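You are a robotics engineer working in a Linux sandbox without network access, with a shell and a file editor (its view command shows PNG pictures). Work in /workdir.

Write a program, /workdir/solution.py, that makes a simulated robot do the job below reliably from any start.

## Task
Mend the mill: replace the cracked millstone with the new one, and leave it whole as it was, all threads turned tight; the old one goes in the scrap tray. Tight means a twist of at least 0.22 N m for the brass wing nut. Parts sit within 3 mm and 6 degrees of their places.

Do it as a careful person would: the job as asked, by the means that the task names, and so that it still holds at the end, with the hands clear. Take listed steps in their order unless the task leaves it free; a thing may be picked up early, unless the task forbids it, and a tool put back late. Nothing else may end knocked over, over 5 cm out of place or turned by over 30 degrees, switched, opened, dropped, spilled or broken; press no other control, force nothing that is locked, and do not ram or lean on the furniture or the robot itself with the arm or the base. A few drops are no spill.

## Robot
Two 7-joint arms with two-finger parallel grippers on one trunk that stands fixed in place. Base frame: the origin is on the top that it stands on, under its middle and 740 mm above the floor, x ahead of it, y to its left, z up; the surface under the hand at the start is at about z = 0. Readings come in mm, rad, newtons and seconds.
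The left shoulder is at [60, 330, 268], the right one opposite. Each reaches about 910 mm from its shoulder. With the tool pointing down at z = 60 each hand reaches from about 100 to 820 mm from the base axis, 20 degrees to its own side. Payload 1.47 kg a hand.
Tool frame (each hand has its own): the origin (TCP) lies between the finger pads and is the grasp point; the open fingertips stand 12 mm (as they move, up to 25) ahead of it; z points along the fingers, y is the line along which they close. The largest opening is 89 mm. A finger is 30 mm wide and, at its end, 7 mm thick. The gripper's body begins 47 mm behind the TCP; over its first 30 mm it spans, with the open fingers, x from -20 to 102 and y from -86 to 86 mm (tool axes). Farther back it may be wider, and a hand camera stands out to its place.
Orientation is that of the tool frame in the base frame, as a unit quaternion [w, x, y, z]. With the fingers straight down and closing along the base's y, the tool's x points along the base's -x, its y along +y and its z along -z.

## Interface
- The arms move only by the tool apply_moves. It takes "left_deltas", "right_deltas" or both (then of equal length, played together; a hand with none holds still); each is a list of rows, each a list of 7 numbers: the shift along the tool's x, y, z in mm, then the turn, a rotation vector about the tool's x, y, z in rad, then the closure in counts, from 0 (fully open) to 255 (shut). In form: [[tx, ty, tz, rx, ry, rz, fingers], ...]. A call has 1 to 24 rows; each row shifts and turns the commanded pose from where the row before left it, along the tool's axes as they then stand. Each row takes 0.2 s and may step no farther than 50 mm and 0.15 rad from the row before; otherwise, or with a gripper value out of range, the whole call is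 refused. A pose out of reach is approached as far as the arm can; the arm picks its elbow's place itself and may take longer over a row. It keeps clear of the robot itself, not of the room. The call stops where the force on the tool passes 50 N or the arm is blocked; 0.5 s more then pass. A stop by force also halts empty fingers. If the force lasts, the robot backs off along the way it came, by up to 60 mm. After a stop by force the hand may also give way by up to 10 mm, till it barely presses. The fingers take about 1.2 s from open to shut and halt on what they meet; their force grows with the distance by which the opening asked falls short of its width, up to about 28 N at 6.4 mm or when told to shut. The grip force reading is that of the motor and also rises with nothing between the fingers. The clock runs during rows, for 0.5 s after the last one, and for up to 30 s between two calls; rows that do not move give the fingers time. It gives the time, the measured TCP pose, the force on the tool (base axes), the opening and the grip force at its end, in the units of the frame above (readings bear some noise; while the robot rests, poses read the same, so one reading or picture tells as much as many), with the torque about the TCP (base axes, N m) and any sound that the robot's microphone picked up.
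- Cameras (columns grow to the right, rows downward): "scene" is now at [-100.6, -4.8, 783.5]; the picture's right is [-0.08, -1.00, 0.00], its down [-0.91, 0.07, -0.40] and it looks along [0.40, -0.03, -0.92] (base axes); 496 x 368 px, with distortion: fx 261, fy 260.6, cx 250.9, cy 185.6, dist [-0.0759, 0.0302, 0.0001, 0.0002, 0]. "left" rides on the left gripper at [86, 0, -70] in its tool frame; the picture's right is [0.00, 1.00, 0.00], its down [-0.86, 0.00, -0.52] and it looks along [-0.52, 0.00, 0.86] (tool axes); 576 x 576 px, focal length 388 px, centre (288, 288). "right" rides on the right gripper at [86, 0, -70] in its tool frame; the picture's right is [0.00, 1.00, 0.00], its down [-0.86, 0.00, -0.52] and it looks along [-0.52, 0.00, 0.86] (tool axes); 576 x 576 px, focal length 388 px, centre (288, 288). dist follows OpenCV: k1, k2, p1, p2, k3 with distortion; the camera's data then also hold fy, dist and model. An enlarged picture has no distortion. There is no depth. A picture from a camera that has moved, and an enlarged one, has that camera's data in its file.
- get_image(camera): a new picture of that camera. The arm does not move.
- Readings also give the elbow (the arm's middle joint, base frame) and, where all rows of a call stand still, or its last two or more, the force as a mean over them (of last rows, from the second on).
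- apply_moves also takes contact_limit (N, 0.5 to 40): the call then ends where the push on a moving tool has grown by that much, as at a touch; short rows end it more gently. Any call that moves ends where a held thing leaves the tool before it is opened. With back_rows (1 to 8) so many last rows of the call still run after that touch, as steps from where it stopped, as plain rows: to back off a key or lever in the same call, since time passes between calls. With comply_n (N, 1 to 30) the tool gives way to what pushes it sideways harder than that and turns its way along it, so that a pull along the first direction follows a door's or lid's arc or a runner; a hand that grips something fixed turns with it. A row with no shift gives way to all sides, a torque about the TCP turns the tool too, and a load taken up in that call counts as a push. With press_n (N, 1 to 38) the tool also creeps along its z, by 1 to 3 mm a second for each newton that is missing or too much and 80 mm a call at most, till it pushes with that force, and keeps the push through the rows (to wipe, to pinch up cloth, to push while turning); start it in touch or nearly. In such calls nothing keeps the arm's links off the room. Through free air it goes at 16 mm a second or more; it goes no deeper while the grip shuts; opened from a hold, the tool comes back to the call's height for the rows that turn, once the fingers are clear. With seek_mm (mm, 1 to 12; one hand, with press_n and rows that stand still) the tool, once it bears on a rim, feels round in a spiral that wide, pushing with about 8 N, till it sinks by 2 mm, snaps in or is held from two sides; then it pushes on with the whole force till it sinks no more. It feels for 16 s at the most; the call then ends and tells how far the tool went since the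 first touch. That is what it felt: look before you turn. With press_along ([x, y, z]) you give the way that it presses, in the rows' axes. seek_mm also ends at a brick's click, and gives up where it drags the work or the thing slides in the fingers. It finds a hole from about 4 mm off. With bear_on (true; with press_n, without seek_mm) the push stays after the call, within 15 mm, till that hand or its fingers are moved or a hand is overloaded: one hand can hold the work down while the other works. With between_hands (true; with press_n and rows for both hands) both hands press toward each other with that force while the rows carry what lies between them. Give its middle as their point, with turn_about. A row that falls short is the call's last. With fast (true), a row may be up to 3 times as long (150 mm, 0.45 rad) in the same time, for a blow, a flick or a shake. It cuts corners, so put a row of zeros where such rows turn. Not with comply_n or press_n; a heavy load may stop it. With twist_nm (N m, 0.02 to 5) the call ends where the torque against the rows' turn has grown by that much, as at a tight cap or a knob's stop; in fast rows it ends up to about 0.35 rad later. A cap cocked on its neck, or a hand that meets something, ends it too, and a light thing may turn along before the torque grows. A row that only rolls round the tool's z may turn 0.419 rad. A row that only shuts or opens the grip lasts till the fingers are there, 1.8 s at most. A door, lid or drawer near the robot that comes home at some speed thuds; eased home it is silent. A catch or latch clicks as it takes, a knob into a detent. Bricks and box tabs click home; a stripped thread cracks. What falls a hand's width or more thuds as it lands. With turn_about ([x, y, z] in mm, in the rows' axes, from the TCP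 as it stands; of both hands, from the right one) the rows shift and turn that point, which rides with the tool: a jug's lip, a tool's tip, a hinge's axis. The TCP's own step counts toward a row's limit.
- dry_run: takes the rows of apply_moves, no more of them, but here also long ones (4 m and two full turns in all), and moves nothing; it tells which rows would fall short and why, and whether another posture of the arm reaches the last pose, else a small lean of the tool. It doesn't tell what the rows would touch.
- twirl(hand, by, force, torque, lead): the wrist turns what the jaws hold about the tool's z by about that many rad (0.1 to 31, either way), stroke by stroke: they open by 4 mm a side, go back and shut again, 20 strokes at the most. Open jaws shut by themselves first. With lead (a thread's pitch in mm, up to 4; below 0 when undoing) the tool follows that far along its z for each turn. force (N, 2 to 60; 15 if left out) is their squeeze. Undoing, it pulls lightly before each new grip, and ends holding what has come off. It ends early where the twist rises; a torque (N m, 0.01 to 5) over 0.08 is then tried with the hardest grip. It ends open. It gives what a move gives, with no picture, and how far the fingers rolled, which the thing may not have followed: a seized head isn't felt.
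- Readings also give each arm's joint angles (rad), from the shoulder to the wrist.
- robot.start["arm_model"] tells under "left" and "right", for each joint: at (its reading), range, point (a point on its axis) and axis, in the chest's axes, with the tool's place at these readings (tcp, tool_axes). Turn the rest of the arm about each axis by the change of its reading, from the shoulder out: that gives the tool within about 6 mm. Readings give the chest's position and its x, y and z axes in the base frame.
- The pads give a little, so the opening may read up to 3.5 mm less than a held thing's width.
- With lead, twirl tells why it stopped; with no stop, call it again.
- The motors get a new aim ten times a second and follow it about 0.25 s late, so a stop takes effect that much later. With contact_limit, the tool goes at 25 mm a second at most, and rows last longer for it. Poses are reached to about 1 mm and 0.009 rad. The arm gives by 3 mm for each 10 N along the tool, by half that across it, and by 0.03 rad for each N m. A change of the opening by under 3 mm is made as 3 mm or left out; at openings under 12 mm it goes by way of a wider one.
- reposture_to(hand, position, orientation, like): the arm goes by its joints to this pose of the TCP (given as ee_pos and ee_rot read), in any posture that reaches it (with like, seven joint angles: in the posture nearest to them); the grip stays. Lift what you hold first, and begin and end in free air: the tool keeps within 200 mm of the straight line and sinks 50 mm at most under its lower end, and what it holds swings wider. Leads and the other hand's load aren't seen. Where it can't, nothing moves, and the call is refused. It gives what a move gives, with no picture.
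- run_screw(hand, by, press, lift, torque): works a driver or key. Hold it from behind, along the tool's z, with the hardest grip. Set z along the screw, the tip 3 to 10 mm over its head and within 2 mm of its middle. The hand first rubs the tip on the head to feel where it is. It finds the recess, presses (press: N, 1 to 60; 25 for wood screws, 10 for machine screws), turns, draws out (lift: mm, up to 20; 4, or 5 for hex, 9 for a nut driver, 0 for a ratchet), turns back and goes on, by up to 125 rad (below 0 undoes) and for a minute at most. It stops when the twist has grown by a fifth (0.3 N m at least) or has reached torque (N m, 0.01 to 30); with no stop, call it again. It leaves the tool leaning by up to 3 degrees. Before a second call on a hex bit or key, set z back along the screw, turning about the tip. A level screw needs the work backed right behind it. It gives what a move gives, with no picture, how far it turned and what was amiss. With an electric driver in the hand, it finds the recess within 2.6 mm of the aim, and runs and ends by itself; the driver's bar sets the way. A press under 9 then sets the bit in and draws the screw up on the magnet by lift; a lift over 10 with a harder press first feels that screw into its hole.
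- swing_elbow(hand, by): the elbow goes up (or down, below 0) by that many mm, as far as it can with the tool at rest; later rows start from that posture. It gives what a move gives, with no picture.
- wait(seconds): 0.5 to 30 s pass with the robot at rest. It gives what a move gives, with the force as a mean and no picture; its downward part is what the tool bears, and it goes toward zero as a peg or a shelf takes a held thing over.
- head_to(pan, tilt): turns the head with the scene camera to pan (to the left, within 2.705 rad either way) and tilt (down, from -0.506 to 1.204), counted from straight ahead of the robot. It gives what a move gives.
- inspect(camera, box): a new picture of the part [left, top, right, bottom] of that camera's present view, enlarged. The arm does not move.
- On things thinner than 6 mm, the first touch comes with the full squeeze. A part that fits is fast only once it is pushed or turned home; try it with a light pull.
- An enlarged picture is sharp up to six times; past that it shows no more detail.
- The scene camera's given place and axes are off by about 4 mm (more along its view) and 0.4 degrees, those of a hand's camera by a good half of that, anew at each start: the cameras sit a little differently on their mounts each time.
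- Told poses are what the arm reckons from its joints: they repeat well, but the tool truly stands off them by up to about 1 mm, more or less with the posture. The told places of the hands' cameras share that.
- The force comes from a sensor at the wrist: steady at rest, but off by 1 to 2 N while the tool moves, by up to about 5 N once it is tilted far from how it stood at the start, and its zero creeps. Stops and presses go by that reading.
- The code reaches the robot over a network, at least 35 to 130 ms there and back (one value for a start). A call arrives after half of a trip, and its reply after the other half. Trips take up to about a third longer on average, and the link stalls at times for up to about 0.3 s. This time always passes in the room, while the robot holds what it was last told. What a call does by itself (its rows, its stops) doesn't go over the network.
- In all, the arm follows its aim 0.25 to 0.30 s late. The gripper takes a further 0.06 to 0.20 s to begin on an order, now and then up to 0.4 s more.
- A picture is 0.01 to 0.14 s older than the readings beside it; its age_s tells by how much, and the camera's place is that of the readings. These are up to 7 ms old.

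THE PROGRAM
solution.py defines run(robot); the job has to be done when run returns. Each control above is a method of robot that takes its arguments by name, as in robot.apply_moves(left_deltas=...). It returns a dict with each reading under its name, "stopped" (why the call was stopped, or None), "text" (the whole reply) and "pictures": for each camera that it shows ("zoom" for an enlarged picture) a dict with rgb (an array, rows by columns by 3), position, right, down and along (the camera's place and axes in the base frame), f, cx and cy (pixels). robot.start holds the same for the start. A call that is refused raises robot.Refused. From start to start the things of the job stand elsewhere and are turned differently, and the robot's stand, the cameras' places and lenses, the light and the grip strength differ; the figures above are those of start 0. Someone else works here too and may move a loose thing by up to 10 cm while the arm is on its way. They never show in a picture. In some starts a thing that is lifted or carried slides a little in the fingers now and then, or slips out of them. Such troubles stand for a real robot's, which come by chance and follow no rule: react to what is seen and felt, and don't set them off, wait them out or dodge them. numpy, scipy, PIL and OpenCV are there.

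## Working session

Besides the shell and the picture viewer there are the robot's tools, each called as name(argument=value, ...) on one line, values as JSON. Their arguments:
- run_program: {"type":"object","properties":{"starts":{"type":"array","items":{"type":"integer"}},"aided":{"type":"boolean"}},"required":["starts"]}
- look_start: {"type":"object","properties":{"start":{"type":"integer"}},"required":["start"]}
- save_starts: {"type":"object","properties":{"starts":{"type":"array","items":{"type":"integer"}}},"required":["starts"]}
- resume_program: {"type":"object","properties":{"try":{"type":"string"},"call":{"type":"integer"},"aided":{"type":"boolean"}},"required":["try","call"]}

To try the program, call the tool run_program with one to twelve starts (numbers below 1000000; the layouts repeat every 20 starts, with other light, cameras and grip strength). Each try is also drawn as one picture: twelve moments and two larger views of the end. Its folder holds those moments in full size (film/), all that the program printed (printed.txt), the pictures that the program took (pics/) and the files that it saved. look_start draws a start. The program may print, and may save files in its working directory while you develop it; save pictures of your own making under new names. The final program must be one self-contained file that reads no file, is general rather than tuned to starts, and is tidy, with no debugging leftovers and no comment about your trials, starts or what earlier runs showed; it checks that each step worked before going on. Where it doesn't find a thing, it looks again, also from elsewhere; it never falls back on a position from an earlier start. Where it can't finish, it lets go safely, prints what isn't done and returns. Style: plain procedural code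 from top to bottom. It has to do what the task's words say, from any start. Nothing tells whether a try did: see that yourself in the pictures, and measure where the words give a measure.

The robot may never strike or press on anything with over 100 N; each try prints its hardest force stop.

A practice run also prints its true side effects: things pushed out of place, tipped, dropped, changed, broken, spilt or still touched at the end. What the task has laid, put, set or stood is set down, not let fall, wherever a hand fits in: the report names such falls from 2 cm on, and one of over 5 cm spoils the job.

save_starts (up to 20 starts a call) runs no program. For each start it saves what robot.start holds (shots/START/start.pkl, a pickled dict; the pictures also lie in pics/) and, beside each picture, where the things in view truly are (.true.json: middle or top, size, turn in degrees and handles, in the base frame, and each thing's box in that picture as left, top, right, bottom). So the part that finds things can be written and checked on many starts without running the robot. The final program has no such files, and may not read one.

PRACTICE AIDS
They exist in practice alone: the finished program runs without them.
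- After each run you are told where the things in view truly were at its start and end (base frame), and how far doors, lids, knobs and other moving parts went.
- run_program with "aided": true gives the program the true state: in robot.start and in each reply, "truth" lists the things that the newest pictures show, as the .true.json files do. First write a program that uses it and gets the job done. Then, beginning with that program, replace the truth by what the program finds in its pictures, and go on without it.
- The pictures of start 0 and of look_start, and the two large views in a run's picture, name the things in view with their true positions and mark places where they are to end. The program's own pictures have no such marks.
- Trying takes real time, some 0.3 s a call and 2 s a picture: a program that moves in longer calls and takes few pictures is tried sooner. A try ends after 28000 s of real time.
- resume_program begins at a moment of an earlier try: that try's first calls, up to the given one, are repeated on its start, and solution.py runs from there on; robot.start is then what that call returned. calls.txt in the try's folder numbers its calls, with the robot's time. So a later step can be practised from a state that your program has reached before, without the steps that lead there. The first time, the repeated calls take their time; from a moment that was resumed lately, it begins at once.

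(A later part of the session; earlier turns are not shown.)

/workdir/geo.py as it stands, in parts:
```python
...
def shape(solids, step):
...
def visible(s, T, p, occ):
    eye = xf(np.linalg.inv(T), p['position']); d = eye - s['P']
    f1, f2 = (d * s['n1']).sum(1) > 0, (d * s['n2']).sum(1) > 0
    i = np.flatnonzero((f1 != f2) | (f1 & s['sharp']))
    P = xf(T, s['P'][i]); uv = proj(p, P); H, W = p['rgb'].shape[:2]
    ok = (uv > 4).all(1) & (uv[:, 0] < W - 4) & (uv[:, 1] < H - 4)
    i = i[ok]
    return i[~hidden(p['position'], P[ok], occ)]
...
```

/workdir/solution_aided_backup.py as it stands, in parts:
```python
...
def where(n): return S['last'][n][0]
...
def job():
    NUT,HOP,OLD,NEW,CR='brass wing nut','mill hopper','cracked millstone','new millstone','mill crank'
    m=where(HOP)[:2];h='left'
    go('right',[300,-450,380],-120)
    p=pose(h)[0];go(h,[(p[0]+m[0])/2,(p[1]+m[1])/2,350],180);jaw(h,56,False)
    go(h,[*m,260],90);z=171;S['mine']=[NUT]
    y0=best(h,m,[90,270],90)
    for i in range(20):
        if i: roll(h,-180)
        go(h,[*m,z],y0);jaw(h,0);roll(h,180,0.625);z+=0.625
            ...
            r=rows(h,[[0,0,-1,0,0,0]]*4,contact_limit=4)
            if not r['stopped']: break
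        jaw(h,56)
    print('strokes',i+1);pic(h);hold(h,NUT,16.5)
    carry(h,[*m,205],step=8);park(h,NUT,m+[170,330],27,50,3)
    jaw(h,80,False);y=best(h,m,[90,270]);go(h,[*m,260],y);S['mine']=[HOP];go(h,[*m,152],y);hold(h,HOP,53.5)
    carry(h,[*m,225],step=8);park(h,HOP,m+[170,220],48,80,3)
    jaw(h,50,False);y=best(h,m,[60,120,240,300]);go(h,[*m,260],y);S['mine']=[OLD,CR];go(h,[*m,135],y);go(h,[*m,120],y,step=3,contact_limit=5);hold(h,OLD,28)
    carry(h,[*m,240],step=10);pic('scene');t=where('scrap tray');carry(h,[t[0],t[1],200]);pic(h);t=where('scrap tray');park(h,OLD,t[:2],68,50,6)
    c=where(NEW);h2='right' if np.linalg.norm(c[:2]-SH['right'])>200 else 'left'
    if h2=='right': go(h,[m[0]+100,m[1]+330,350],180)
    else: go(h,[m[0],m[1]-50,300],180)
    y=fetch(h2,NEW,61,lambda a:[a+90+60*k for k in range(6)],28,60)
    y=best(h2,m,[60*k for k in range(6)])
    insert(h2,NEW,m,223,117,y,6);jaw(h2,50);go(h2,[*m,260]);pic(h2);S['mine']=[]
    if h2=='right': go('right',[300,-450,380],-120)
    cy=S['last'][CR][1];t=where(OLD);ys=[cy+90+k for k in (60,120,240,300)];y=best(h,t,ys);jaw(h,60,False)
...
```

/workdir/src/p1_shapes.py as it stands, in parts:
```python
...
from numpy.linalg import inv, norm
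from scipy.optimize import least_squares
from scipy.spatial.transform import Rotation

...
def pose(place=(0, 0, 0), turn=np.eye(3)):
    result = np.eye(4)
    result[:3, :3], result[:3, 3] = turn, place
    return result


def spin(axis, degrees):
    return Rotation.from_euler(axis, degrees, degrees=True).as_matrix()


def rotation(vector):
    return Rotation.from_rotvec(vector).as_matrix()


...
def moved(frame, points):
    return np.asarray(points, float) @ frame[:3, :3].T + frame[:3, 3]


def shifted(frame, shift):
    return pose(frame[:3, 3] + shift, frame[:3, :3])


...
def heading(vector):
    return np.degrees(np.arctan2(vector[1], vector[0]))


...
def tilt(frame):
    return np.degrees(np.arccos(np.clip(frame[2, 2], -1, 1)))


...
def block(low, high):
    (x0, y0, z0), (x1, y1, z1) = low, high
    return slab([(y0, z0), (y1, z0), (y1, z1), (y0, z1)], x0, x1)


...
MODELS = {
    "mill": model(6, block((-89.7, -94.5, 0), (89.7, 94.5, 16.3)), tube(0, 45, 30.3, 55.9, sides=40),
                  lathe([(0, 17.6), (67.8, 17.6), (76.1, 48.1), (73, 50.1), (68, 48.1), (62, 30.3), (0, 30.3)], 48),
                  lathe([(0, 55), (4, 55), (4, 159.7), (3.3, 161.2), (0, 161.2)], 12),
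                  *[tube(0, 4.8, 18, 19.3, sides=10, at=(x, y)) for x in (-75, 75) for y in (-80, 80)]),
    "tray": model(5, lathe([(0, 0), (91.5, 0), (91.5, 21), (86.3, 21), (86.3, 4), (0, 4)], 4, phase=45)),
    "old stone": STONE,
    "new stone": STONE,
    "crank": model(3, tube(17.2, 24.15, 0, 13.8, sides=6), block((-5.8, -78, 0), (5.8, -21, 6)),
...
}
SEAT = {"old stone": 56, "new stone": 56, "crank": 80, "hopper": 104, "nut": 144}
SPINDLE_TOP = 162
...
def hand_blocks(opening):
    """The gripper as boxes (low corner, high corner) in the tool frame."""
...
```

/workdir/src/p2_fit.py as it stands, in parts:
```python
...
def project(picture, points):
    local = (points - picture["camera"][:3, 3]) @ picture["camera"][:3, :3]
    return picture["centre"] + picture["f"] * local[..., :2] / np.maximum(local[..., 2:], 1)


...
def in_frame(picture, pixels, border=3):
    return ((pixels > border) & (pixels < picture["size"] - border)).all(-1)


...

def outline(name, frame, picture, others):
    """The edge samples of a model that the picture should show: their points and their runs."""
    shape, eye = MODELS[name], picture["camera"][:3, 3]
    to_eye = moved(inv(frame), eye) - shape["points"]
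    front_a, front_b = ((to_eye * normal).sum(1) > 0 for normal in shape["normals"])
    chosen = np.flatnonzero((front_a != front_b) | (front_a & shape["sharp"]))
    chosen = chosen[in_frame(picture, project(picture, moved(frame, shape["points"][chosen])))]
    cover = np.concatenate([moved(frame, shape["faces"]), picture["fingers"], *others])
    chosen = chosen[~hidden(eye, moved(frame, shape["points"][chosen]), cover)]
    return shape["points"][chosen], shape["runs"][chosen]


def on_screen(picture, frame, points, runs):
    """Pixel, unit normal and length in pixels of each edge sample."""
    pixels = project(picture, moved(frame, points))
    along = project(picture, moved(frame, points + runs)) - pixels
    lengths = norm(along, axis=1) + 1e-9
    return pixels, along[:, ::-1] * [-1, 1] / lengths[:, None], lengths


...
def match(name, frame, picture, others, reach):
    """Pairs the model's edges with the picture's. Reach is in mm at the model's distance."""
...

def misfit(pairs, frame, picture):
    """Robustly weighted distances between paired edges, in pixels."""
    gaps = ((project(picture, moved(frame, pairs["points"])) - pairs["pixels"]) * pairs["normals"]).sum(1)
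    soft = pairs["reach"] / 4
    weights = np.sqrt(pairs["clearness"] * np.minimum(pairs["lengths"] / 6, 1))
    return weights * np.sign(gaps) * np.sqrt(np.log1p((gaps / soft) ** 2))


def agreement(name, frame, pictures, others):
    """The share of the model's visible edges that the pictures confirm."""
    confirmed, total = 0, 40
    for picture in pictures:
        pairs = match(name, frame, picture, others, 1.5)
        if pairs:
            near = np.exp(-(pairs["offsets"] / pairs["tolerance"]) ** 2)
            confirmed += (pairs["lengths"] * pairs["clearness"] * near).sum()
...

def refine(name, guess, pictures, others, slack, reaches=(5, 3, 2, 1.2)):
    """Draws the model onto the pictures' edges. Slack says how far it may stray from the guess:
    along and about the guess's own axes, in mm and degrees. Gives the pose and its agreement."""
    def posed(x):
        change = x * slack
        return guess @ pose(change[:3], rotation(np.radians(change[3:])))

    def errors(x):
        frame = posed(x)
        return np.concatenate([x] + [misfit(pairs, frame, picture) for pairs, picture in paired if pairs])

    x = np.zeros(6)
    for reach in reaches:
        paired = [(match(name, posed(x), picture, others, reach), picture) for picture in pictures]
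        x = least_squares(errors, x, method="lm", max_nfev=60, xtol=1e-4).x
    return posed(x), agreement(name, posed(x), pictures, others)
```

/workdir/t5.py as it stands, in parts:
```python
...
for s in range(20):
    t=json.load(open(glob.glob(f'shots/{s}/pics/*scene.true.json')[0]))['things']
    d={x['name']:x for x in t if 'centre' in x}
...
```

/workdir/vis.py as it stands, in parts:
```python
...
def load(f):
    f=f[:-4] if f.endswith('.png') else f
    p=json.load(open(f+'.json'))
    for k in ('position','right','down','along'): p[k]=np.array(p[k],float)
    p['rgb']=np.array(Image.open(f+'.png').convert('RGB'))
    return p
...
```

View /workdir/m.png

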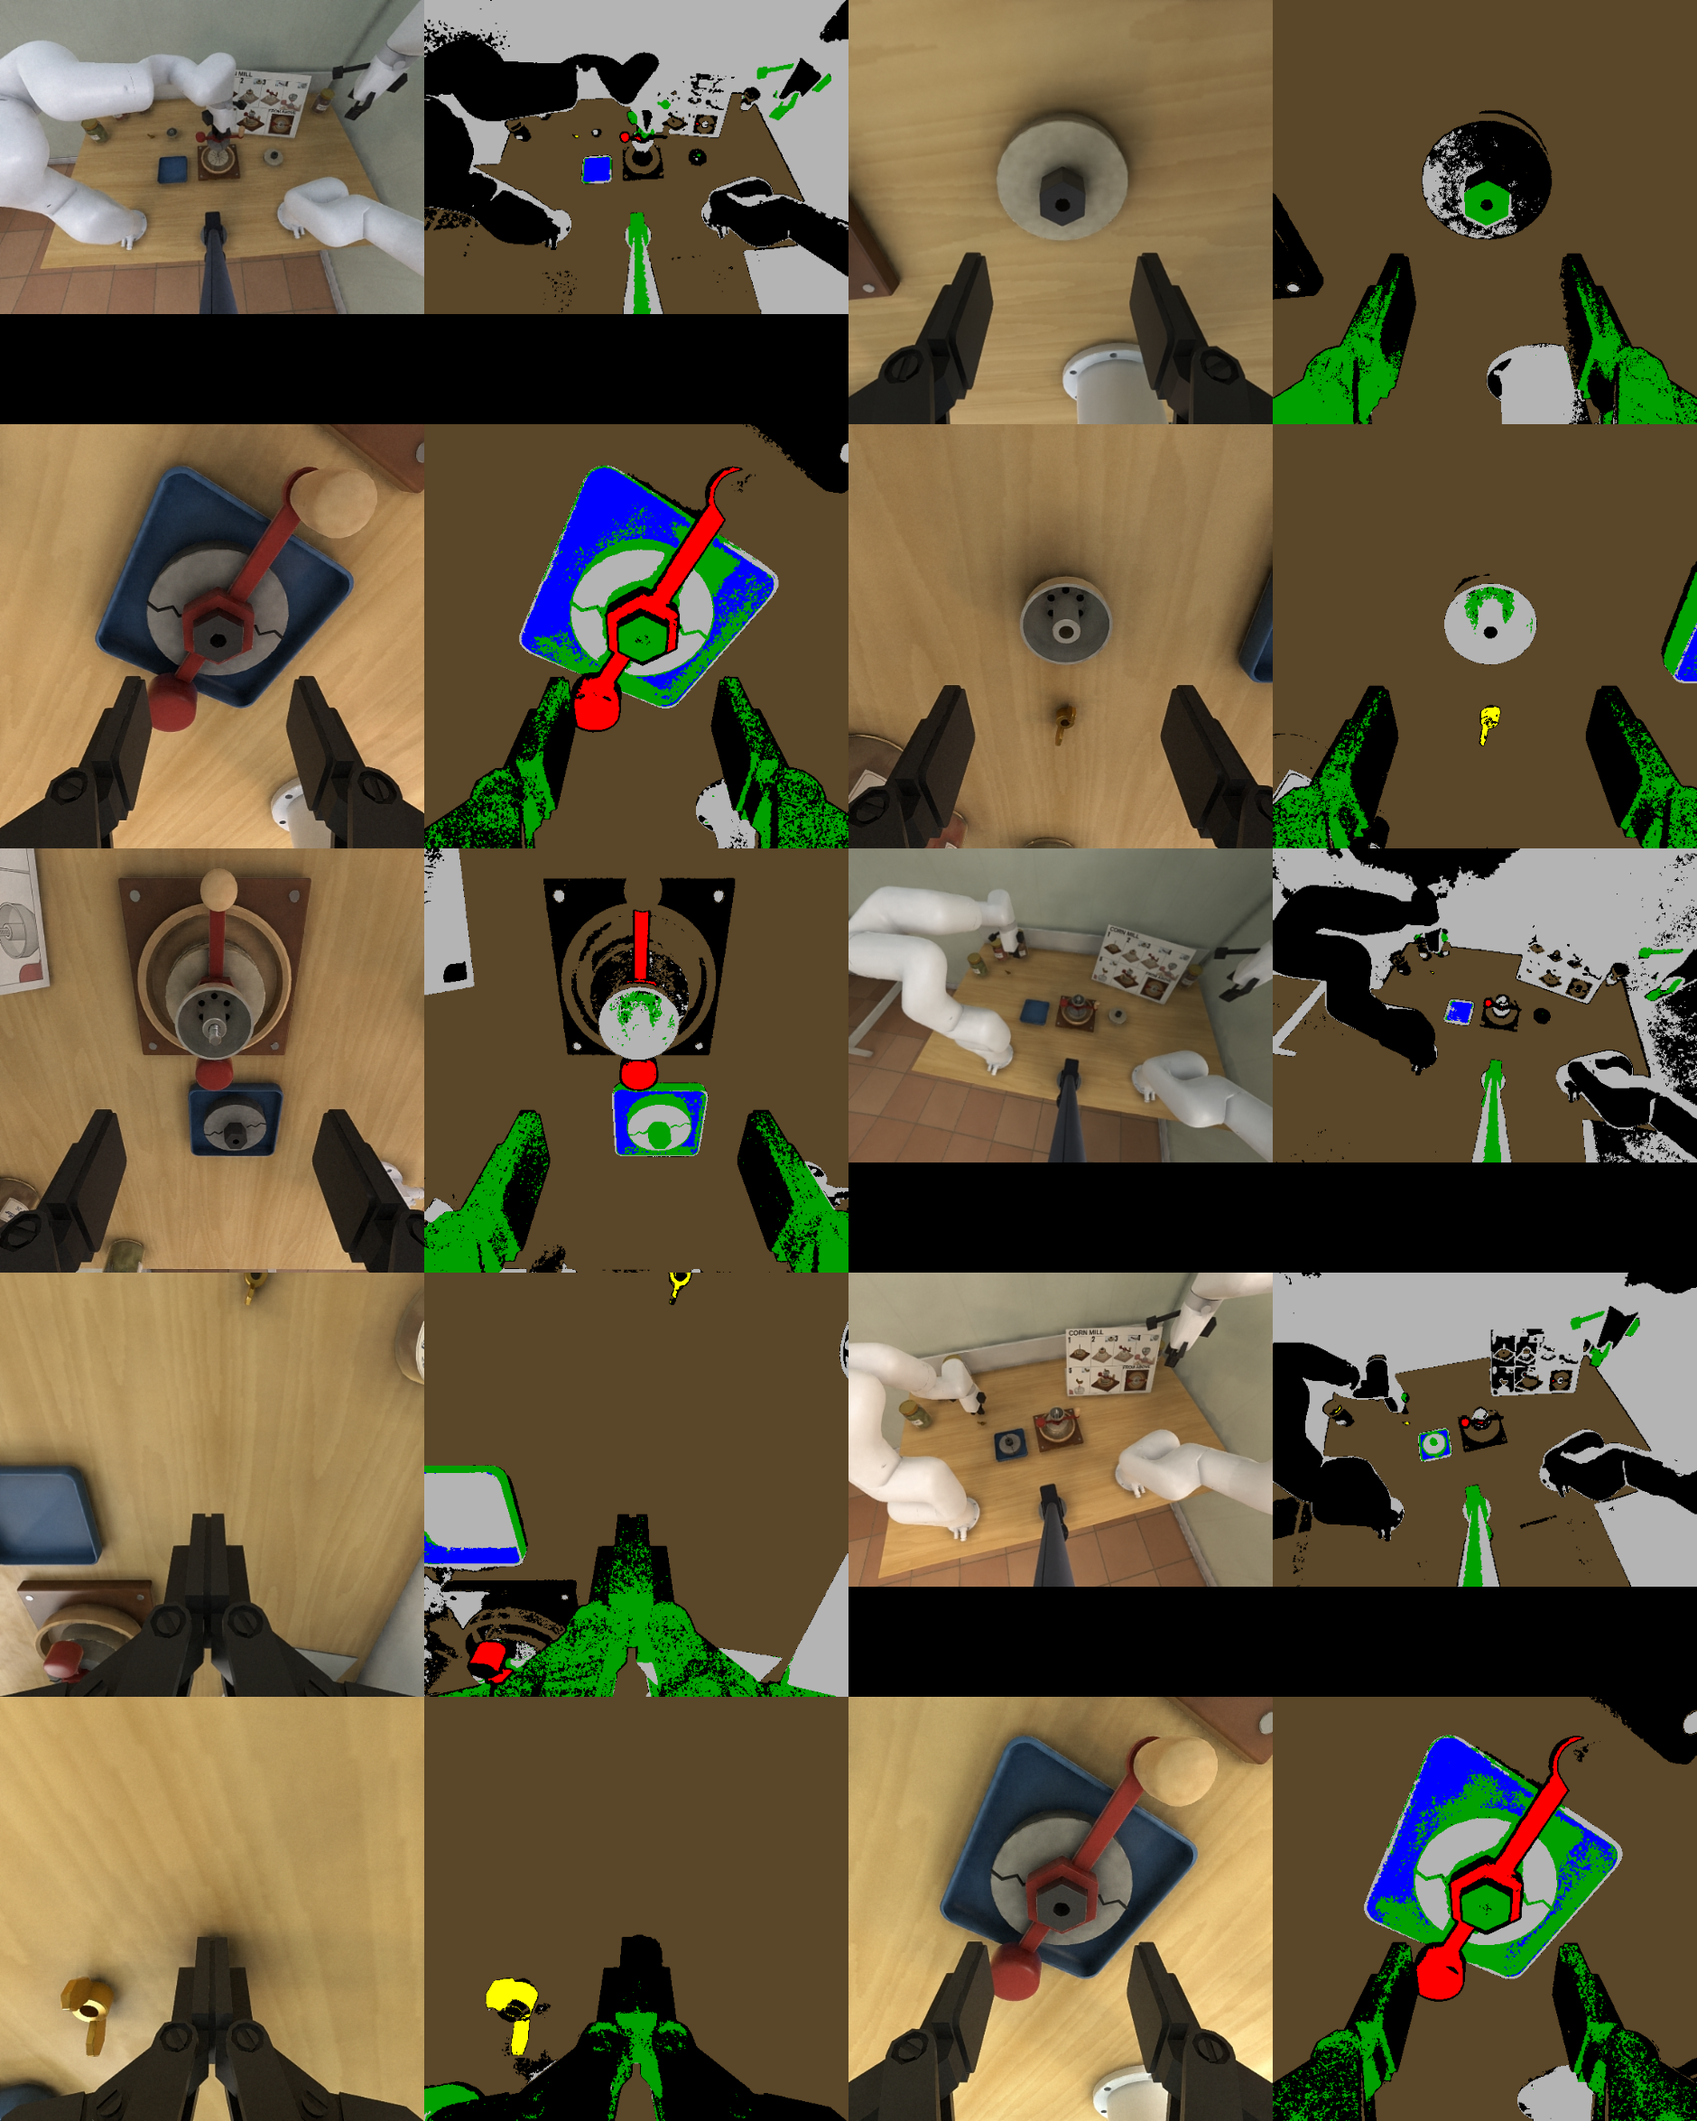

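```bash
cd /workdir; python - <<'E'
s=open('src/p2_fit.py').read()
s=s.replace('''def outline(name, frame, picture, others):
    """The edge samples of a model that the picture should show: their points and their runs."""''','''def outline(name, frame, picture):
    """The edge samples of a model that the picture should show: their points and their runs."""''')
s=s.replace('''    cover = np.concatenate([moved(frame, shape["faces"]), picture["fingers"], *others])
''','''    cover = np.concatenate(list({**picture["cover"], name: moved(frame, shape["faces"])}.values()))
''')
s=s.replace(', others','')
a=s.index('def refine')
s=s[:a]+'''def colour_share(name, frame, pictures):
    """The share of the part's coloured marks that have its colour in the pictures."""
    colour, marks = LOOKS[name]["colour"], moved(frame, LOOKS[name]["marks"])
    hits = []
    for picture in pictures:
        pixels = project(picture, marks)
        columns, rows = pixels[in_frame(picture, pixels)].astype(int).T
        hits.append(picture[colour][rows, columns][picture["clear"][rows, columns]])
    hits = np.concatenate(hits)
    return hits.sum() / (len(hits) + 1)


def refine(name, guess, pictures, slack, axes=np.eye(3), reaches=(5, 3, 2, 1.2)):
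    """Draws the model onto the pictures' edges. Slack says how far it may stray from the guess,
    along and about the axes."""
    def posed(x):
        change = x * slack
        return pose(guess[:3, 3] + axes @ change[:3], rotation(axes @ np.radians(change[3:])) @ guess[:3, :3])

    def errors(x):
        frame = posed(x)
        return np.concatenate([x] + [misfit(pairs, frame, picture) for pairs, picture in paired if pairs])

    x = np.zeros(6)
    for reach in reaches:
        paired = [(match(name, posed(x), picture, reach), picture) for picture in pictures]
        x = gauss_newton(errors, x)
    return posed(x)


'''
s=s.replace('''def misfit(pairs, frame, picture):
    """Robustly weighted distances between paired edges, in pixels."""
    gaps = ((project(picture, moved(frame, pairs["points"])) - pairs["pixels"]) * pairs["normals"]).sum(1)
    soft = pairs["reach"] / 4
    weights = np.sqrt(pairs["clearness"] * np.minimum(pairs["lengths"] / 6, 1))
    return weights * np.sign(gaps) * np.sqrt(np.log1p((gaps / soft) ** 2))
''','''def misfit(pairs, frame, picture):
    """Weighted distances between paired edges; far ones count less than in proportion."""
    gaps = ((project(picture, moved(frame, pairs["points"])) - pairs["pixels"]) * pairs["normals"]).sum(1)
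    weights = np.sqrt(pairs["clearness"] * np.minimum(pairs["lengths"] / 6, 1))
    return weights * np.sign(gaps) * np.sqrt(np.log1p((4 * gaps / pairs["reach"]) ** 2))


def gauss_newton(errors, x):
    for _ in range(5):
        now = errors(x)
        slopes = np.stack([(errors(x + step) - now) / 1e-4 for step in 1e-4 * np.eye(len(x))], 1)
        step = np.linalg.lstsq(slopes, -now, rcond=None)[0]
        x = min((x + share * step for share in (0, 0.3, 1)), key=lambda trial: norm(errors(trial)))
    return x
''')
open('src/p2_fit.py','w').write(s)
s=open('src/p1_shapes.py').read()
s=s.replace('from scipy.optimize import least_squares\n','from scipy.ndimage import maximum_filter\n')
s=s.replace('''SEAT = {''','''

def looks(name, colour, radius, grain, period, step, most_tilt, where=lambda x, y, z: z >= 0):
    """How a thing is searched for: as a patch of that colour and radius, then in places a grain
    apart and in turns a step apart. Period is the turn about its axis after which it looks alike."""
    skin = MODELS[name]["skin"]
    marks = np.random.default_rng(0).permutation(skin[where(*skin.T)])[:60]
    return {"colour": colour, "radius": radius, "marks": marks, "grain": grain, "period": period,
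            "step": step, "most tilt": most_tilt}


LOOKS = {
    "mill": looks("mill", "red", 45, 4, 180, 5, 0),
    "tray": looks("tray", "blue", 65, 4, 90, 6, 0, lambda x, y, z: z > 18),
    "old stone": looks("old stone", "dark", 16, 2.5, 60, 12, 60, lambda x, y, z: z > 45),
    "new stone": looks("new stone", "dark", 16, 2.5, 60, 12, 60, lambda x, y, z: z > 45),
    "crank": looks("crank", "red", 45, 4, 360, 10, 30, lambda x, y, z: y > -74),
    "hopper": looks("hopper", "grey", 25, 2, 1, 13, 180, lambda x, y, z: (z > 20) & (np.hypot(x, y) < 27)),
    "nut": looks("nut", "brass", 11, 1.5, 180, 20, 180),
}
SEAT = {''')
open('src/p1_shapes.py','w').write(s)
E
cat > src/p3_search.py <<'E'
# ---------------------------------------------------------------- searching pictures

def prepared(shot, cover):
    """A picture from the robot with its camera's pose, its colour masks and what hides what in it."""
    rgb = np.asarray(shot["rgb"])
    axes = Rotation.from_matrix(np.array([shot["right"], shot["down"], shot["along"]]).T).as_matrix()
    picture = {"camera": pose(shot["position"], axes), "f": shot["f"], "centre": np.array([shot["cx"], shot["cy"]]),
               "size": np.array(rgb.shape[1::-1]), "cover": cover,
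               "log": cv2.GaussianBlur(np.log(rgb.astype(np.float32) + 25), (0, 0), 0.8)}
    r, g, b = cv2.split(np.log(cv2.GaussianBlur(rgb, (0, 0), 0.8).astype(np.float32) + 8))
    wooden = (g > 4.2) & (abs(r - g - 0.22) < 0.14) & (abs(g - b - 0.5) < 0.3)
    light, red, yellow = (tint - np.median(tint[wooden] if wooden.any() else tint) for tint in (g, r - g, g - b))
    blue = (red < -0.3) & (yellow < -0.45)
    return {**picture, "blue": blue, "red": red > 0.45, "brass": (yellow > 0.25) & (red < 0.3),
            "wood": (abs(red) < 0.09) & (abs(yellow) < 0.16) & (light > -0.9),
            "grey": (yellow < -0.15) & (red < 0) & ~blue,
            "dark": (light < -0.4) & (yellow < -0.08) & (red < 0) & ~blue}


def silhouette(picture, faces):
    mask = np.zeros(picture["size"][::-1], np.uint8)
    for corners in np.clip(project(picture, faces), -20000, 20000).astype(np.int32):
        cv2.fillConvexPoly(mask, corners, 1)
    return cv2.dilate(mask, np.ones((5, 5))) > 0


def sampled(picture, mask, xs, ys, height):
    """The mask as it falls on a level grid at that height."""
    grid = np.stack([*np.meshgrid(xs, ys, indexing="ij"), np.full((len(xs), len(ys)), height)], -1)
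    pixels = np.clip(project(picture, grid) - 0.5, -9, 9999).astype(np.float32)
    return cv2.remap(mask.astype(np.float32), pixels, None, cv2.INTER_LINEAR)


def patches(name, pictures, middle, span, heights):
    """Patches of the thing's colour and size within span of the middle, as (contrast, point), best first."""
    colour, cell = LOOKS[name]["colour"], LOOKS[name]["radius"] / 4
    xs, ys = (middle[i] + np.arange(-span - 8 * cell, span + 8 * cell, cell) for i in (0, 1))
    contrast = np.zeros((len(heights), len(xs), len(ys)))
    for picture in pictures:
        mask = picture[colour] & picture["clear"]
        for other, faces in picture["cover"].items():
            if colour in ("grey", "dark") and other in ("old stone", "new stone", "hopper") and other != name:
                mask &= ~silhouette(picture, faces)
        for layer, height in zip(contrast, heights):
            plan = sampled(picture, mask, xs, ys, height)
            layer += (cv2.GaussianBlur(plan, (0, 0), 2.4) - cv2.GaussianBlur(plan, (0, 0), 6)) / len(pictures)
    peaks = np.argwhere((contrast == maximum_filter(contrast, (99, 9, 9))) & (contrast > 0.08))
    found = [(contrast[k, i, j], np.array([xs[i], ys[j], heights[k]])) for k, i, j in peaks]
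    return sorted([f for f in found if norm(f[1][:2] - middle[:2]) < span], key=lambda f: -f[0])


def turns_of(name, tumbled):
    """The orientations worth trying: upright ones and, after a fall, tilted ones."""
    period, step = LOOKS[name]["period"], LOOKS[name]["step"]
    turns = [spin("z", yaw) for yaw in np.arange(0, period, step / 2)]
    for lean in np.arange(step, LOOKS[name]["most tilt"] * tumbled + 1, step):
        for way in np.linspace(0, 360, int(360 * np.sin(np.radians(lean)) / step) + 1, endpoint=False):
            turns += [spin("ZYZ", [way, lean, yaw - way]) for yaw in np.arange(0, period, step)]
    return turns


def response_maps(picture, colour, shrink):
    """Coarse maps of edge strength in eight directions, and a ninth one of the colour."""
    dx, dy = (cv2.Sobel(picture["log"], cv2.CV_32F, *order, scale=0.25) for order in ((1, 0), (0, 1)))
    slopes = [norm(dx * np.float32(np.cos(a)) + dy * np.float32(np.sin(a)), axis=2) for a in np.arange(8) * np.pi / 8]
    maps = []
    for i in range(8):
        edge = np.maximum(slopes[i] - 1.7 * slopes[i - 4], 0)
        maps.append(cv2.dilate(edge ** 2 / (edge ** 2 + 0.08 ** 2), np.ones((int(shrink) | 1,) * 2)))
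    maps.append(picture[colour].astype(np.float32))
    maps = [cv2.resize(m * picture["clear"], None, fx=1 / shrink, fy=1 / shrink, interpolation=cv2.INTER_AREA)
            for m in maps]
    return np.array([cv2.GaussianBlur(m, (0, 0), 0.8) - 0.5 * cv2.GaussianBlur(m, (0, 0), 5) for m in maps])


def search(name, pictures, point, span, tumbled=False):
    """The pose near the point (where the coloured marks are) that suits the pictures best: upright
    at that height or, if tumbled, in any orientation."""
    grain, marks = LOOKS[name]["grain"], LOOKS[name]["marks"]
    ticks = np.arange(-(span // grain), span // grain + 1) * grain
    shifts = np.stack(np.meshgrid(ticks, ticks, ticks if tumbled else [0]), -1).reshape(-1, 3)
    guesses = [pose(point - turn @ marks.mean(0) if tumbled else point - turn @ marks.mean(0) * [1, 1, 0], turn)
               for turn in turns_of(name, tumbled)]
    scores = np.zeros((len(guesses), len(shifts)), np.float32)
    for picture in pictures:
        shrink = max(1, grain * picture["f"] / norm(point - picture["camera"][:3, 3]))
        slides = np.rint((project(picture, point + shifts) - project(picture, point)) / shrink).astype(int)
        pad = min(abs(slides).max(), 60)
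        slides = np.clip(slides + pad, 0, 2 * pad)
        maps = np.pad(response_maps(picture, LOOKS[name]["colour"], shrink), ((0, 0), (pad, pad + 1), (pad, pad + 1)))
        windows = sliding_window_view(maps, (2 * pad + 1, 2 * pad + 1), axis=(1, 2))
        for score, guess in zip(scores, guesses):
            pixels, normals, lengths = on_screen(picture, guess, *outline(name, guess, {**picture, "cover": {}}))
            layers = np.rint(np.arctan2(normals[:, 1], normals[:, 0]) * 8 / np.pi).astype(int) % 8
            layers = np.r_[layers, [8] * len(marks)]
            weights = np.r_[lengths / (lengths.sum() + 40), [0.25 / len(marks)] * len(marks)].astype(np.float32)
            pixels = np.clip(np.r_[pixels, project(picture, moved(guess, marks))], 0, picture["size"] - 1)
            columns, rows = (pixels / shrink).astype(int).T
            score += np.tensordot(weights, windows[layers, rows, columns], 1)[slides[:, 1], slides[:, 0]]
    slack = [5, 5, 5, 10, 10, 10] if tumbled else [5, 5, 0, 0, 0, 5]
    fits = [refine(name, shifted(guesses[i], shifts[scores[i].argmax()]), pictures, slack)
            for i in np.argsort(-scores.max(1))[:14 if tumbled else 3]]
    return max(fits, key=lambda fit: agreement(name, fit, pictures) + 0.2 * colour_share(name, fit, pictures))


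E
cat > off.py <<'E'
"""offline harness"""
import glob,json,pickle,time
from PIL import Image
for _f in sorted(glob.glob('/workdir/src/p[1-3]*.py')): exec(compile(open(_f).read(),_f,'exec'))
np.set_printoptions(precision=2,suppress=True,linewidth=200)
CAM=pose([86,0,-70],np.array([[0,1,0],[-0.8572,0,-0.515],[-0.515,0,0.8572]]).T)
def ld(f,w=88.8,things={}):
    f=f[:-4] if f.endswith('.png') else f
    j=json.load(open(f+'.json'));rgb=np.array(Image.open(f+'.png').convert('RGB'))
    if 'dist' in j:
        K=np.array([[j['f'],0,j['cx']-.5],[0,j['fy'],j['cy']-.5],[0,0,1]]);N=K.copy();N[1,1]=j['f'];rgb=cv2.undistort(rgb,K,np.array(j['dist']),None,N);w=None
    p=prepared({**j,'rgb':rgb},{n:moved(T,MODELS[n]['faces']) for n,T in things.items()});p['rgb']=rgb
    p['cover']['hand']=np.zeros((0,3,3))
    if w is not None: p['tool']=p['camera']@inv(CAM);p['cover']['hand']=moved(p['tool'],np.concatenate([block(*b) for b in hand_blocks(w)]))
    p['clear']=~silhouette(p,p['cover']['hand'])
    return p
def draw(p,items,k=1.5,crop=None):
    im=cv2.resize(p['rgb'],None,fx=k,fy=k,interpolation=cv2.INTER_CUBIC)
    p={**p,'cover':{**p['cover'],**{m:moved(U,MODELS[m]['faces']) for m,U in items.items()}}}
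    for n,T in items.items():
        pts,runs=outline(n,T,p)
        for u,v in project(p,moved(T,pts))*k-0.5: cv2.circle(im,(int(round(u*16)),int(round(v*16))),12,(0,255,0),-1,cv2.LINE_AA,4)
    if crop is not None:
        c,r=crop;u,v=project(p,np.array(c,float))*k;r=int(r);im=cv2.getRectSubPix(im,(2*r,2*r),(int(u)+.5,int(v)+.5))
    return im
def save(ims,f='m.png',cols=None):
    cols=cols or len(ims);h=max(i.shape[0] for i in ims);w=max(i.shape[1] for i in ims)
    W=np.zeros((h*((len(ims)+cols-1)//cols),w*cols,3),np.uint8)
    for k,i in enumerate(ims): W[(k//cols)*h:(k//cols)*h+i.shape[0],(k%cols)*w:(k%cols)*w+i.shape[1]]=i
    Image.fromarray(W).save(f)
def show(T): return '(%.1f %.1f %.1f) yaw %.1f tilt %.1f'%(*T[:3,3],heading(T[:3,0]),tilt(T))
E
cat > t9.py <<'E'
from off import *
for s in range(20):
    f=glob.glob(f'shots/{s}/pics/*scene.png')[0];p=ld(f)
    d={x['name']:np.array(x['centre']) for x in json.load(open(f[:-4]+'.true.json'))['things'] if 'centre' in x}
    print('start',s)
    for n,tn,z in (('crank','mill hopper',95),('tray','scrap tray',15),('new stone','new millstone',45)):
        t=time.time();o='   %-10s'%n
        for c,q in patches(n,[p],np.array([300,0]),500,[z])[:4]:
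            m='mill' if n=='crank' else n
            T=search(m,[p],q*[1,1,0],50 if n=='crank' else 20)
            o+=' | c%.2f a%.2f k%.2f e%3.0f'%(c,agreement(m,T,[p]),colour_share(m,T,[p]),norm(T[:2,3]-d[tn][:2]) if tn in d else -1)
        print(o,'%.1fs'%(time.time()-t))
E
python t9.py
```

```text
start 0
   crank      | c0.20 a0.56 k0.05 e  7 | c0.08 a0.57 k0.08 e  8 0.7s
   tray       | c0.56 a0.36 k0.49 e  9 0.1s
   new stone  | c0.55 a0.55 k0.92 e  6 | c0.47 a0.32 k0.72 e358 | c0.46 a0.25 k0.98 e701 | c0.42 a0.33 k0.64 e621 0.5s
start 1
   crank      | c0.14 a0.51 k0.05 e  5 0.3s
   tray       | c0.55 a0.46 k0.16 e  4 0.1s
   new stone  | c0.50 a0.46 k0.79 e  7 | c0.48 a0.17 k0.95 e650 | c0.46 a0.31 k0.87 e216 | c0.45 a0.32 k0.90 e284 0.5s
start 2
   crank      | c0.16 a0.55 k0.07 e  6 0.3s
   tray       | c0.56 a0.47 k0.44 e  7 0.1s
   new stone  | c0.57 a0.50 k0.98 e  9 | c0.45 a0.29 k0.98 e322 | c0.45 a0.25 k0.98 e522 | c0.43 a0.31 k0.90 e249 0.5s
start 3
   crank      | c0.13 a0.55 k0.05 e  5 0.4s
   tray       | c0.56 a0.47 k0.28 e  3 0.1s
   new stone  | c0.55 a0.48 k0.95 e  6 | c0.43 a0.32 k0.89 e165 | c0.42 a0.36 k0.98 e232 | c0.42 a0.28 k0.93 e304 0.5s
start 4
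   crank      | c0.17 a0.39 k0.03 e 10 0.3s
   tray       | c0.57 a0.41 k0.39 e  6 0.1s
   new stone  | c0.54 a0.55 k0.85 e  3 | c0.46 a0.22 k0.98 e758 | c0.44 a0.31 k0.93 e354 | c0.39 a0.39 k0.85 e327 0.5s
start 5
   crank      | c0.19 a0.40 k0.08 e  7 0.4s
   tray       | c0.56 a0.46 k0.33 e 11 0.1s
   new stone  | c0.56 a0.55 k0.92 e  7 | c0.47 a0.33 k0.90 e222 | c0.47 a0.26 k0.98 e563 | c0.43 a0.37 k0.74 e280 0.5s
start 6
   crank      | c0.18 a0.56 k0.05 e  5 0.4s
   tray       | c0.57 a0.45 k0.43 e  8 0.1s
   new stone  | c0.47 a0.59 k0.64 e  4 | c0.44 a0.25 k0.82 e681 | c0.42 a0.31 k0.98 e744 | c0.40 a0.23 k0.98 e724 0.5s
start 7
   crank      | c0.17 a0.55 k0.03 e  7 0.4s
   tray       | c0.56 a0.44 k0.33 e  8 0.1s
   new stone  | c0.56 a0.41 k0.93 e  7 | c0.46 a0.33 k0.95 e227 | c0.42 a0.36 k0.79 e244 | c0.38 a0.26 k0.97 e353 0.5s
start 8
   crank      | c0.15 a0.54 k0.05 e  5 0.3s
   tray       | c0.56 a0.44 k0.28 e  6 0.1s
   new stone  | c0.55 a0.54 k0.95 e  3 | c0.40 a0.36 k0.82 e245 | c0.38 a0.25 k0.87 e194 | c0.37 a0.37 k0.75 e184 0.5s
start 9
   crank      | c0.15 a0.52 k0.07 e  8 0.3s
   tray       | c0.56 a0.45 k0.38 e  7 0.1s
   new stone  | c0.51 a0.58 k0.74 e 10 | c0.44 a0.32 k0.84 e327 | c0.43 a0.36 k0.82 e264 | c0.43 a0.35 k0.85 e665 0.4s
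start 10
   crank      | c0.18 a0.58 k0.05 e  8 0.2s
   tray       | c0.56 a0.42 k0.31 e -1 0.1s
   new stone  | c0.56 a0.48 k0.93 e  9 | c0.39 a0.37 k0.70 e163 | c0.38 a0.39 k0.67 e206 | c0.37 a0.25 k0.98 e242 0.5s
start 11
   crank      | c0.18 a0.53 k0.03 e 12 0.3s
   tray       | c0.47 a0.31 k0.33 e 54 0.1s
   new stone  | c0.57 a0.51 k0.87 e 11 | c0.46 a0.31 k0.87 e185 | c0.45 a0.36 k0.89 e383 | c0.42 a0.34 k0.84 e209 0.5s
start 12
   crank      | c0.17 a0.53 k0.05 e  4 0.3s
   tray       | c0.57 a0.39 k0.41 e  4 | c0.57 a0.40 k0.43 e  4 0.2s
   new stone  | c0.55 a0.55 k0.92 e  4 | c0.49 a0.31 k0.84 e366 | c0.46 a0.30 k0.92 e605 | c0.41 a0.32 k0.95 e210 0.4s
start 13
   crank      | c0.14 a0.53 k0.03 e 10 0.3s
   tray       | c0.55 a0.43 k0.30 e 11 0.1s
   new stone  | c0.54 a0.46 k0.82 e 11 | c0.44 a0.34 k0.64 e284 | c0.43 a0.23 k0.85 e690 | c0.38 a0.27 k0.97 e285 0.4s
start 14
   crank      | c0.16 a0.57 k0.03 e 10 0.3s
   tray       | c0.57 a0.45 k0.46 e  8 0.1s
   new stone  | c0.56 a0.59 k0.92 e  9 | c0.45 a0.22 k0.95 e657 | c0.43 a0.28 k0.98 e627 | c0.42 a0.33 k0.87 e241 0.5s
start 15
   crank      | c0.14 a0.60 k0.03 e  7 0.3s
   tray       | c0.55 a0.46 k0.41 e  9 0.1s
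   new stone  | c0.55 a0.51 k0.89 e  8 | c0.45 a0.25 k0.84 e668 | c0.43 a0.38 k0.98 e138 | c0.38 a0.35 k0.92 e147 0.5s
start 16
   crank      | c0.17 a0.55 k0.05 e  4 0.3s
   tray       | c0.57 a0.41 k0.41 e -1 0.1s
   new stone  | c0.56 a0.52 k0.87 e  2 | c0.41 a0.38 k0.57 e264 | c0.38 a0.27 k0.64 e263 | c0.38 a0.38 k0.69 e271 0.5s
start 17
   crank      | c0.16 a0.36 k0.07 e 19 0.3s
   tray       | c0.56 a0.38 k0.33 e  2 0.1s
   new stone  | c0.57 a0.50 k0.90 e  4 | c0.45 a0.29 k0.70 e143 | c0.42 a0.21 k0.90 e541 | c0.40 a0.31 k0.95 e278 0.5s
start 18
   crank      | c0.21 a0.60 k0.07 e  2 0.3s
   tray       | c0.56 a0.43 k0.48 e -1 0.1s
   new stone  | c0.57 a0.52 k0.92 e  2 | c0.47 a0.36 k0.97 e213 | c0.45 a0.34 k0.92 e260 | c0.44 a0.18 k0.70 e715 0.5s
start 19
   crank      | c0.19 a0.39 k0.07 e  6 0.3s
   tray       | c0.57 a0.42 k0.44 e -1 0.1s
   new stone  | c0.56 a0.51 k0.89 e  3 | c0.44 a0.38 k0.85 e209 | c0.41 a0.26 k0.92 e374 | c0.41 a0.34 k0.95 e136 0.5s
```

```bash
cd /workdir; python - <<'E'
import pickle,numpy as np
for s in (0,3,10,11,17):
    st=pickle.load(open(f'shots/{s}/start.pkl','rb'))
    print(st['chest position'],st['left_joint angles'],st['right_joint angles'])
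print(st.keys());print(st['arm_model']['left']);print({k:(v if k!='rgb' else v.shape) for k,v in st['pictures']['scene'].items()})
E
grep -v '^$' runs/012_start4/printed.txt | tail -12 | cut -c1-400; grep -h -E "text:|STOP" runs/01[12]*/printed.txt | cut -c1-260 | sed 's/[0-9]\+/N/g' | sort | uniq -c | sort -rn | head -20
```

```text
[0.0, 0.1, 268.0] [1.19, -0.696, -0.494, 2.183, -0.311, 1.593, -2.349] [0.648, -0.283, 0.148, 1.782, 0.042, 1.641, -2.349]
[-0.0, -0.1, 268.1] [1.159, -0.703, -0.449, 2.061, -0.286, 1.723, -2.381] [0.864, -0.3, -0.204, 1.929, -0.061, 1.508, -2.468]
[0.3, 0.1, 267.9] [-1.672, -0.244, 0.433, 1.716, 0.103, 1.648, 1.899] [0.688, 0.005, 0.084, 1.463, -0.002, 1.676, -2.37]
[-0.1, 0.0, 268.0] [-1.063, -0.487, 0.529, 1.925, 0.239, 1.642, 2.571] [0.658, -0.014, 0.122, 1.588, 0.002, 1.566, -2.361]
[-0.2, -0.1, 268.0] [1.194, -0.675, -0.506, 2.211, -0.307, 1.541, -2.347] [0.974, -0.337, -0.304, 1.829, -0.101, 1.632, -2.461]
dict_keys(['stopped', 'text', 'clock', 'left_ee_pos', 'left_ee_rot', 'left_wrist_force', 'left_torque', 'left_grip_width', 'left_gripper_force', 'left_joint angles', 'left_elbow', 'right_ee_pos', 'right_ee_rot', 'right_wrist_force', 'right_torque', 'right_grip_width', 'right_gripper_force', 'right_joint angles', 'right_elbow', 'chest position', 'chest axes', 'head pan, tilt', 'pictures', 'arm_model'])
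{'at': [1.19363, -0.67509, -0.50649, 2.21203, -0.30788, 1.54113, -2.34782], 'range': [[-3.05433, 3.05433], [-2.02458, 2.05949], [-3.05433, 3.05433], [-0.05236, 3.15905], [-3.05433, 3.05433], [-1.65806, 3.10669], [-3.05433, 3.05433]], 'point': [[60.0, 330.0, 0.0], [60.0, 330.0, 0.0], [-7.5, 500.2, 228.8], [29.4, 476.3, 257.5], [287.6, 247.1, 321.4], [287.6, 247.1, 321.4], [341.0, 192.8, 224.4]], 'axis': [[0.0, 0.0, -1.0], [0.9297, 0.3684, 0.0], [0.2302, -0.581, -0.7806], [0.6735, 0.6742, -0.3032], [-0.7006, 0.713, 0.029], [0.7132, 0.7009, -0.0003], [-0.0003, 0.0008, 1.0]], 'slides': [False, False, False, False, False, False, False], 'tcp': [341.0, 192.7, 74.6], 'tool_axes': [[-1.0, 0.0003, -0.0003], [0.0003, 1.0, -0.0008], [0.0003, -0.0008, -1.0]]}
{'position': array([-93.2,  10.6, 791. ]), 'right': array([ 0.1565, -0.9877,  0.    ]), 'down': array([-0.8522, -0.135 , -0.5055]), 'along': array([ 0.4993,  0.0791, -0.8628]), 'f': 244.1, 'cx': 250.9, 'cy': 185.6, 'fy': 243.6, 'dist': array([-0.0759,  0.0302,  0.0001,  0.0002,  0.    ]), 'model': 'radial', 'age_s': 0.026, 'rgb': (368, 496, 3)}
strokes 13
grip 132.3 [329.4  59.4 183.3] yaw -90.5 F [0.1, 0.0, -0.4] Tz 0.0 w 16.1  (array([330.,  60., 168.]), 69.0, 0)
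parked 141.3 [501.7 387.8  27.3] yaw -90.2 F [-0.5, 0.1, 0.5] Tz 0.0 w 16.1 stop (array([502., 389.,  12.]), 70.0, 0)
grip 155.0 [329.5  60.4 152.2] yaw 90.0 F [-0.1, 0.0, 0.2] Tz 0.0 w 53.2  (array([330.,  60., 124.]), -90.0, 0)
parked 165.6 [500.8 279.7  48.3] yaw 90.0 F [0.0, 0.1, 0.2] Tz 0.01 w 53.2 stop (array([501., 280.,  20.]), -90.0, 0)
grip 177.3 [329.1  61.  119.2] yaw 119.8 F [-0.6, -1.2, -0.1] Tz -0.02 w 27.9  (array([330.,  60.,  80.]), -90.0, 0)
parked 188.0 [299.6 270.6  68. ] yaw 119.7 F [0.3, 0.2, -6.1] Tz 0.01 w 27.9 stop (array([301., 269.,  28.]), -90.0, 0)
grip 201.7 [ 121.5 -153.3  253.4] yaw 81.1 F [0.2, 0.1, -0.1] Tz 0.0 w 0.0  (array([ 120., -153.,   24.]), 51.0, 0)
LOST 204.3 [ 121.5 -153.3  253.4] yaw 81.1 F [0.0, -0.1, -0.2] Tz 0.01 w 0.0  (array([ 120., -153.,   24.]), 51.0, 0)
lost
real 346.5841450691223
      2    STOP stopped in row N (left hand): the torque grew by the amount asked; the commanded pose is now the measured one
      2    STOP stopped in row N (left hand): the held thing left the tool; the commanded pose is now the measured one
      1    text: ['the right tool went since the first touch: [-N.N, N.N, -N.N]']
      1    text: ['the right tool went since the first touch: [-N.N, -N.N, -N.N]']
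      1    text: ['the left tool went since the first touch: [-N.N, N.N, -N.N]']
      1    text: ['heard: thud']
      1    STOP stopped in row N (right hand): the held thing left the tool; the commanded pose is now the measured one
      1    STOP stopped in row N (left hand): it sank and bears again, or is held from two sides; the commanded pose is now the measured one
```

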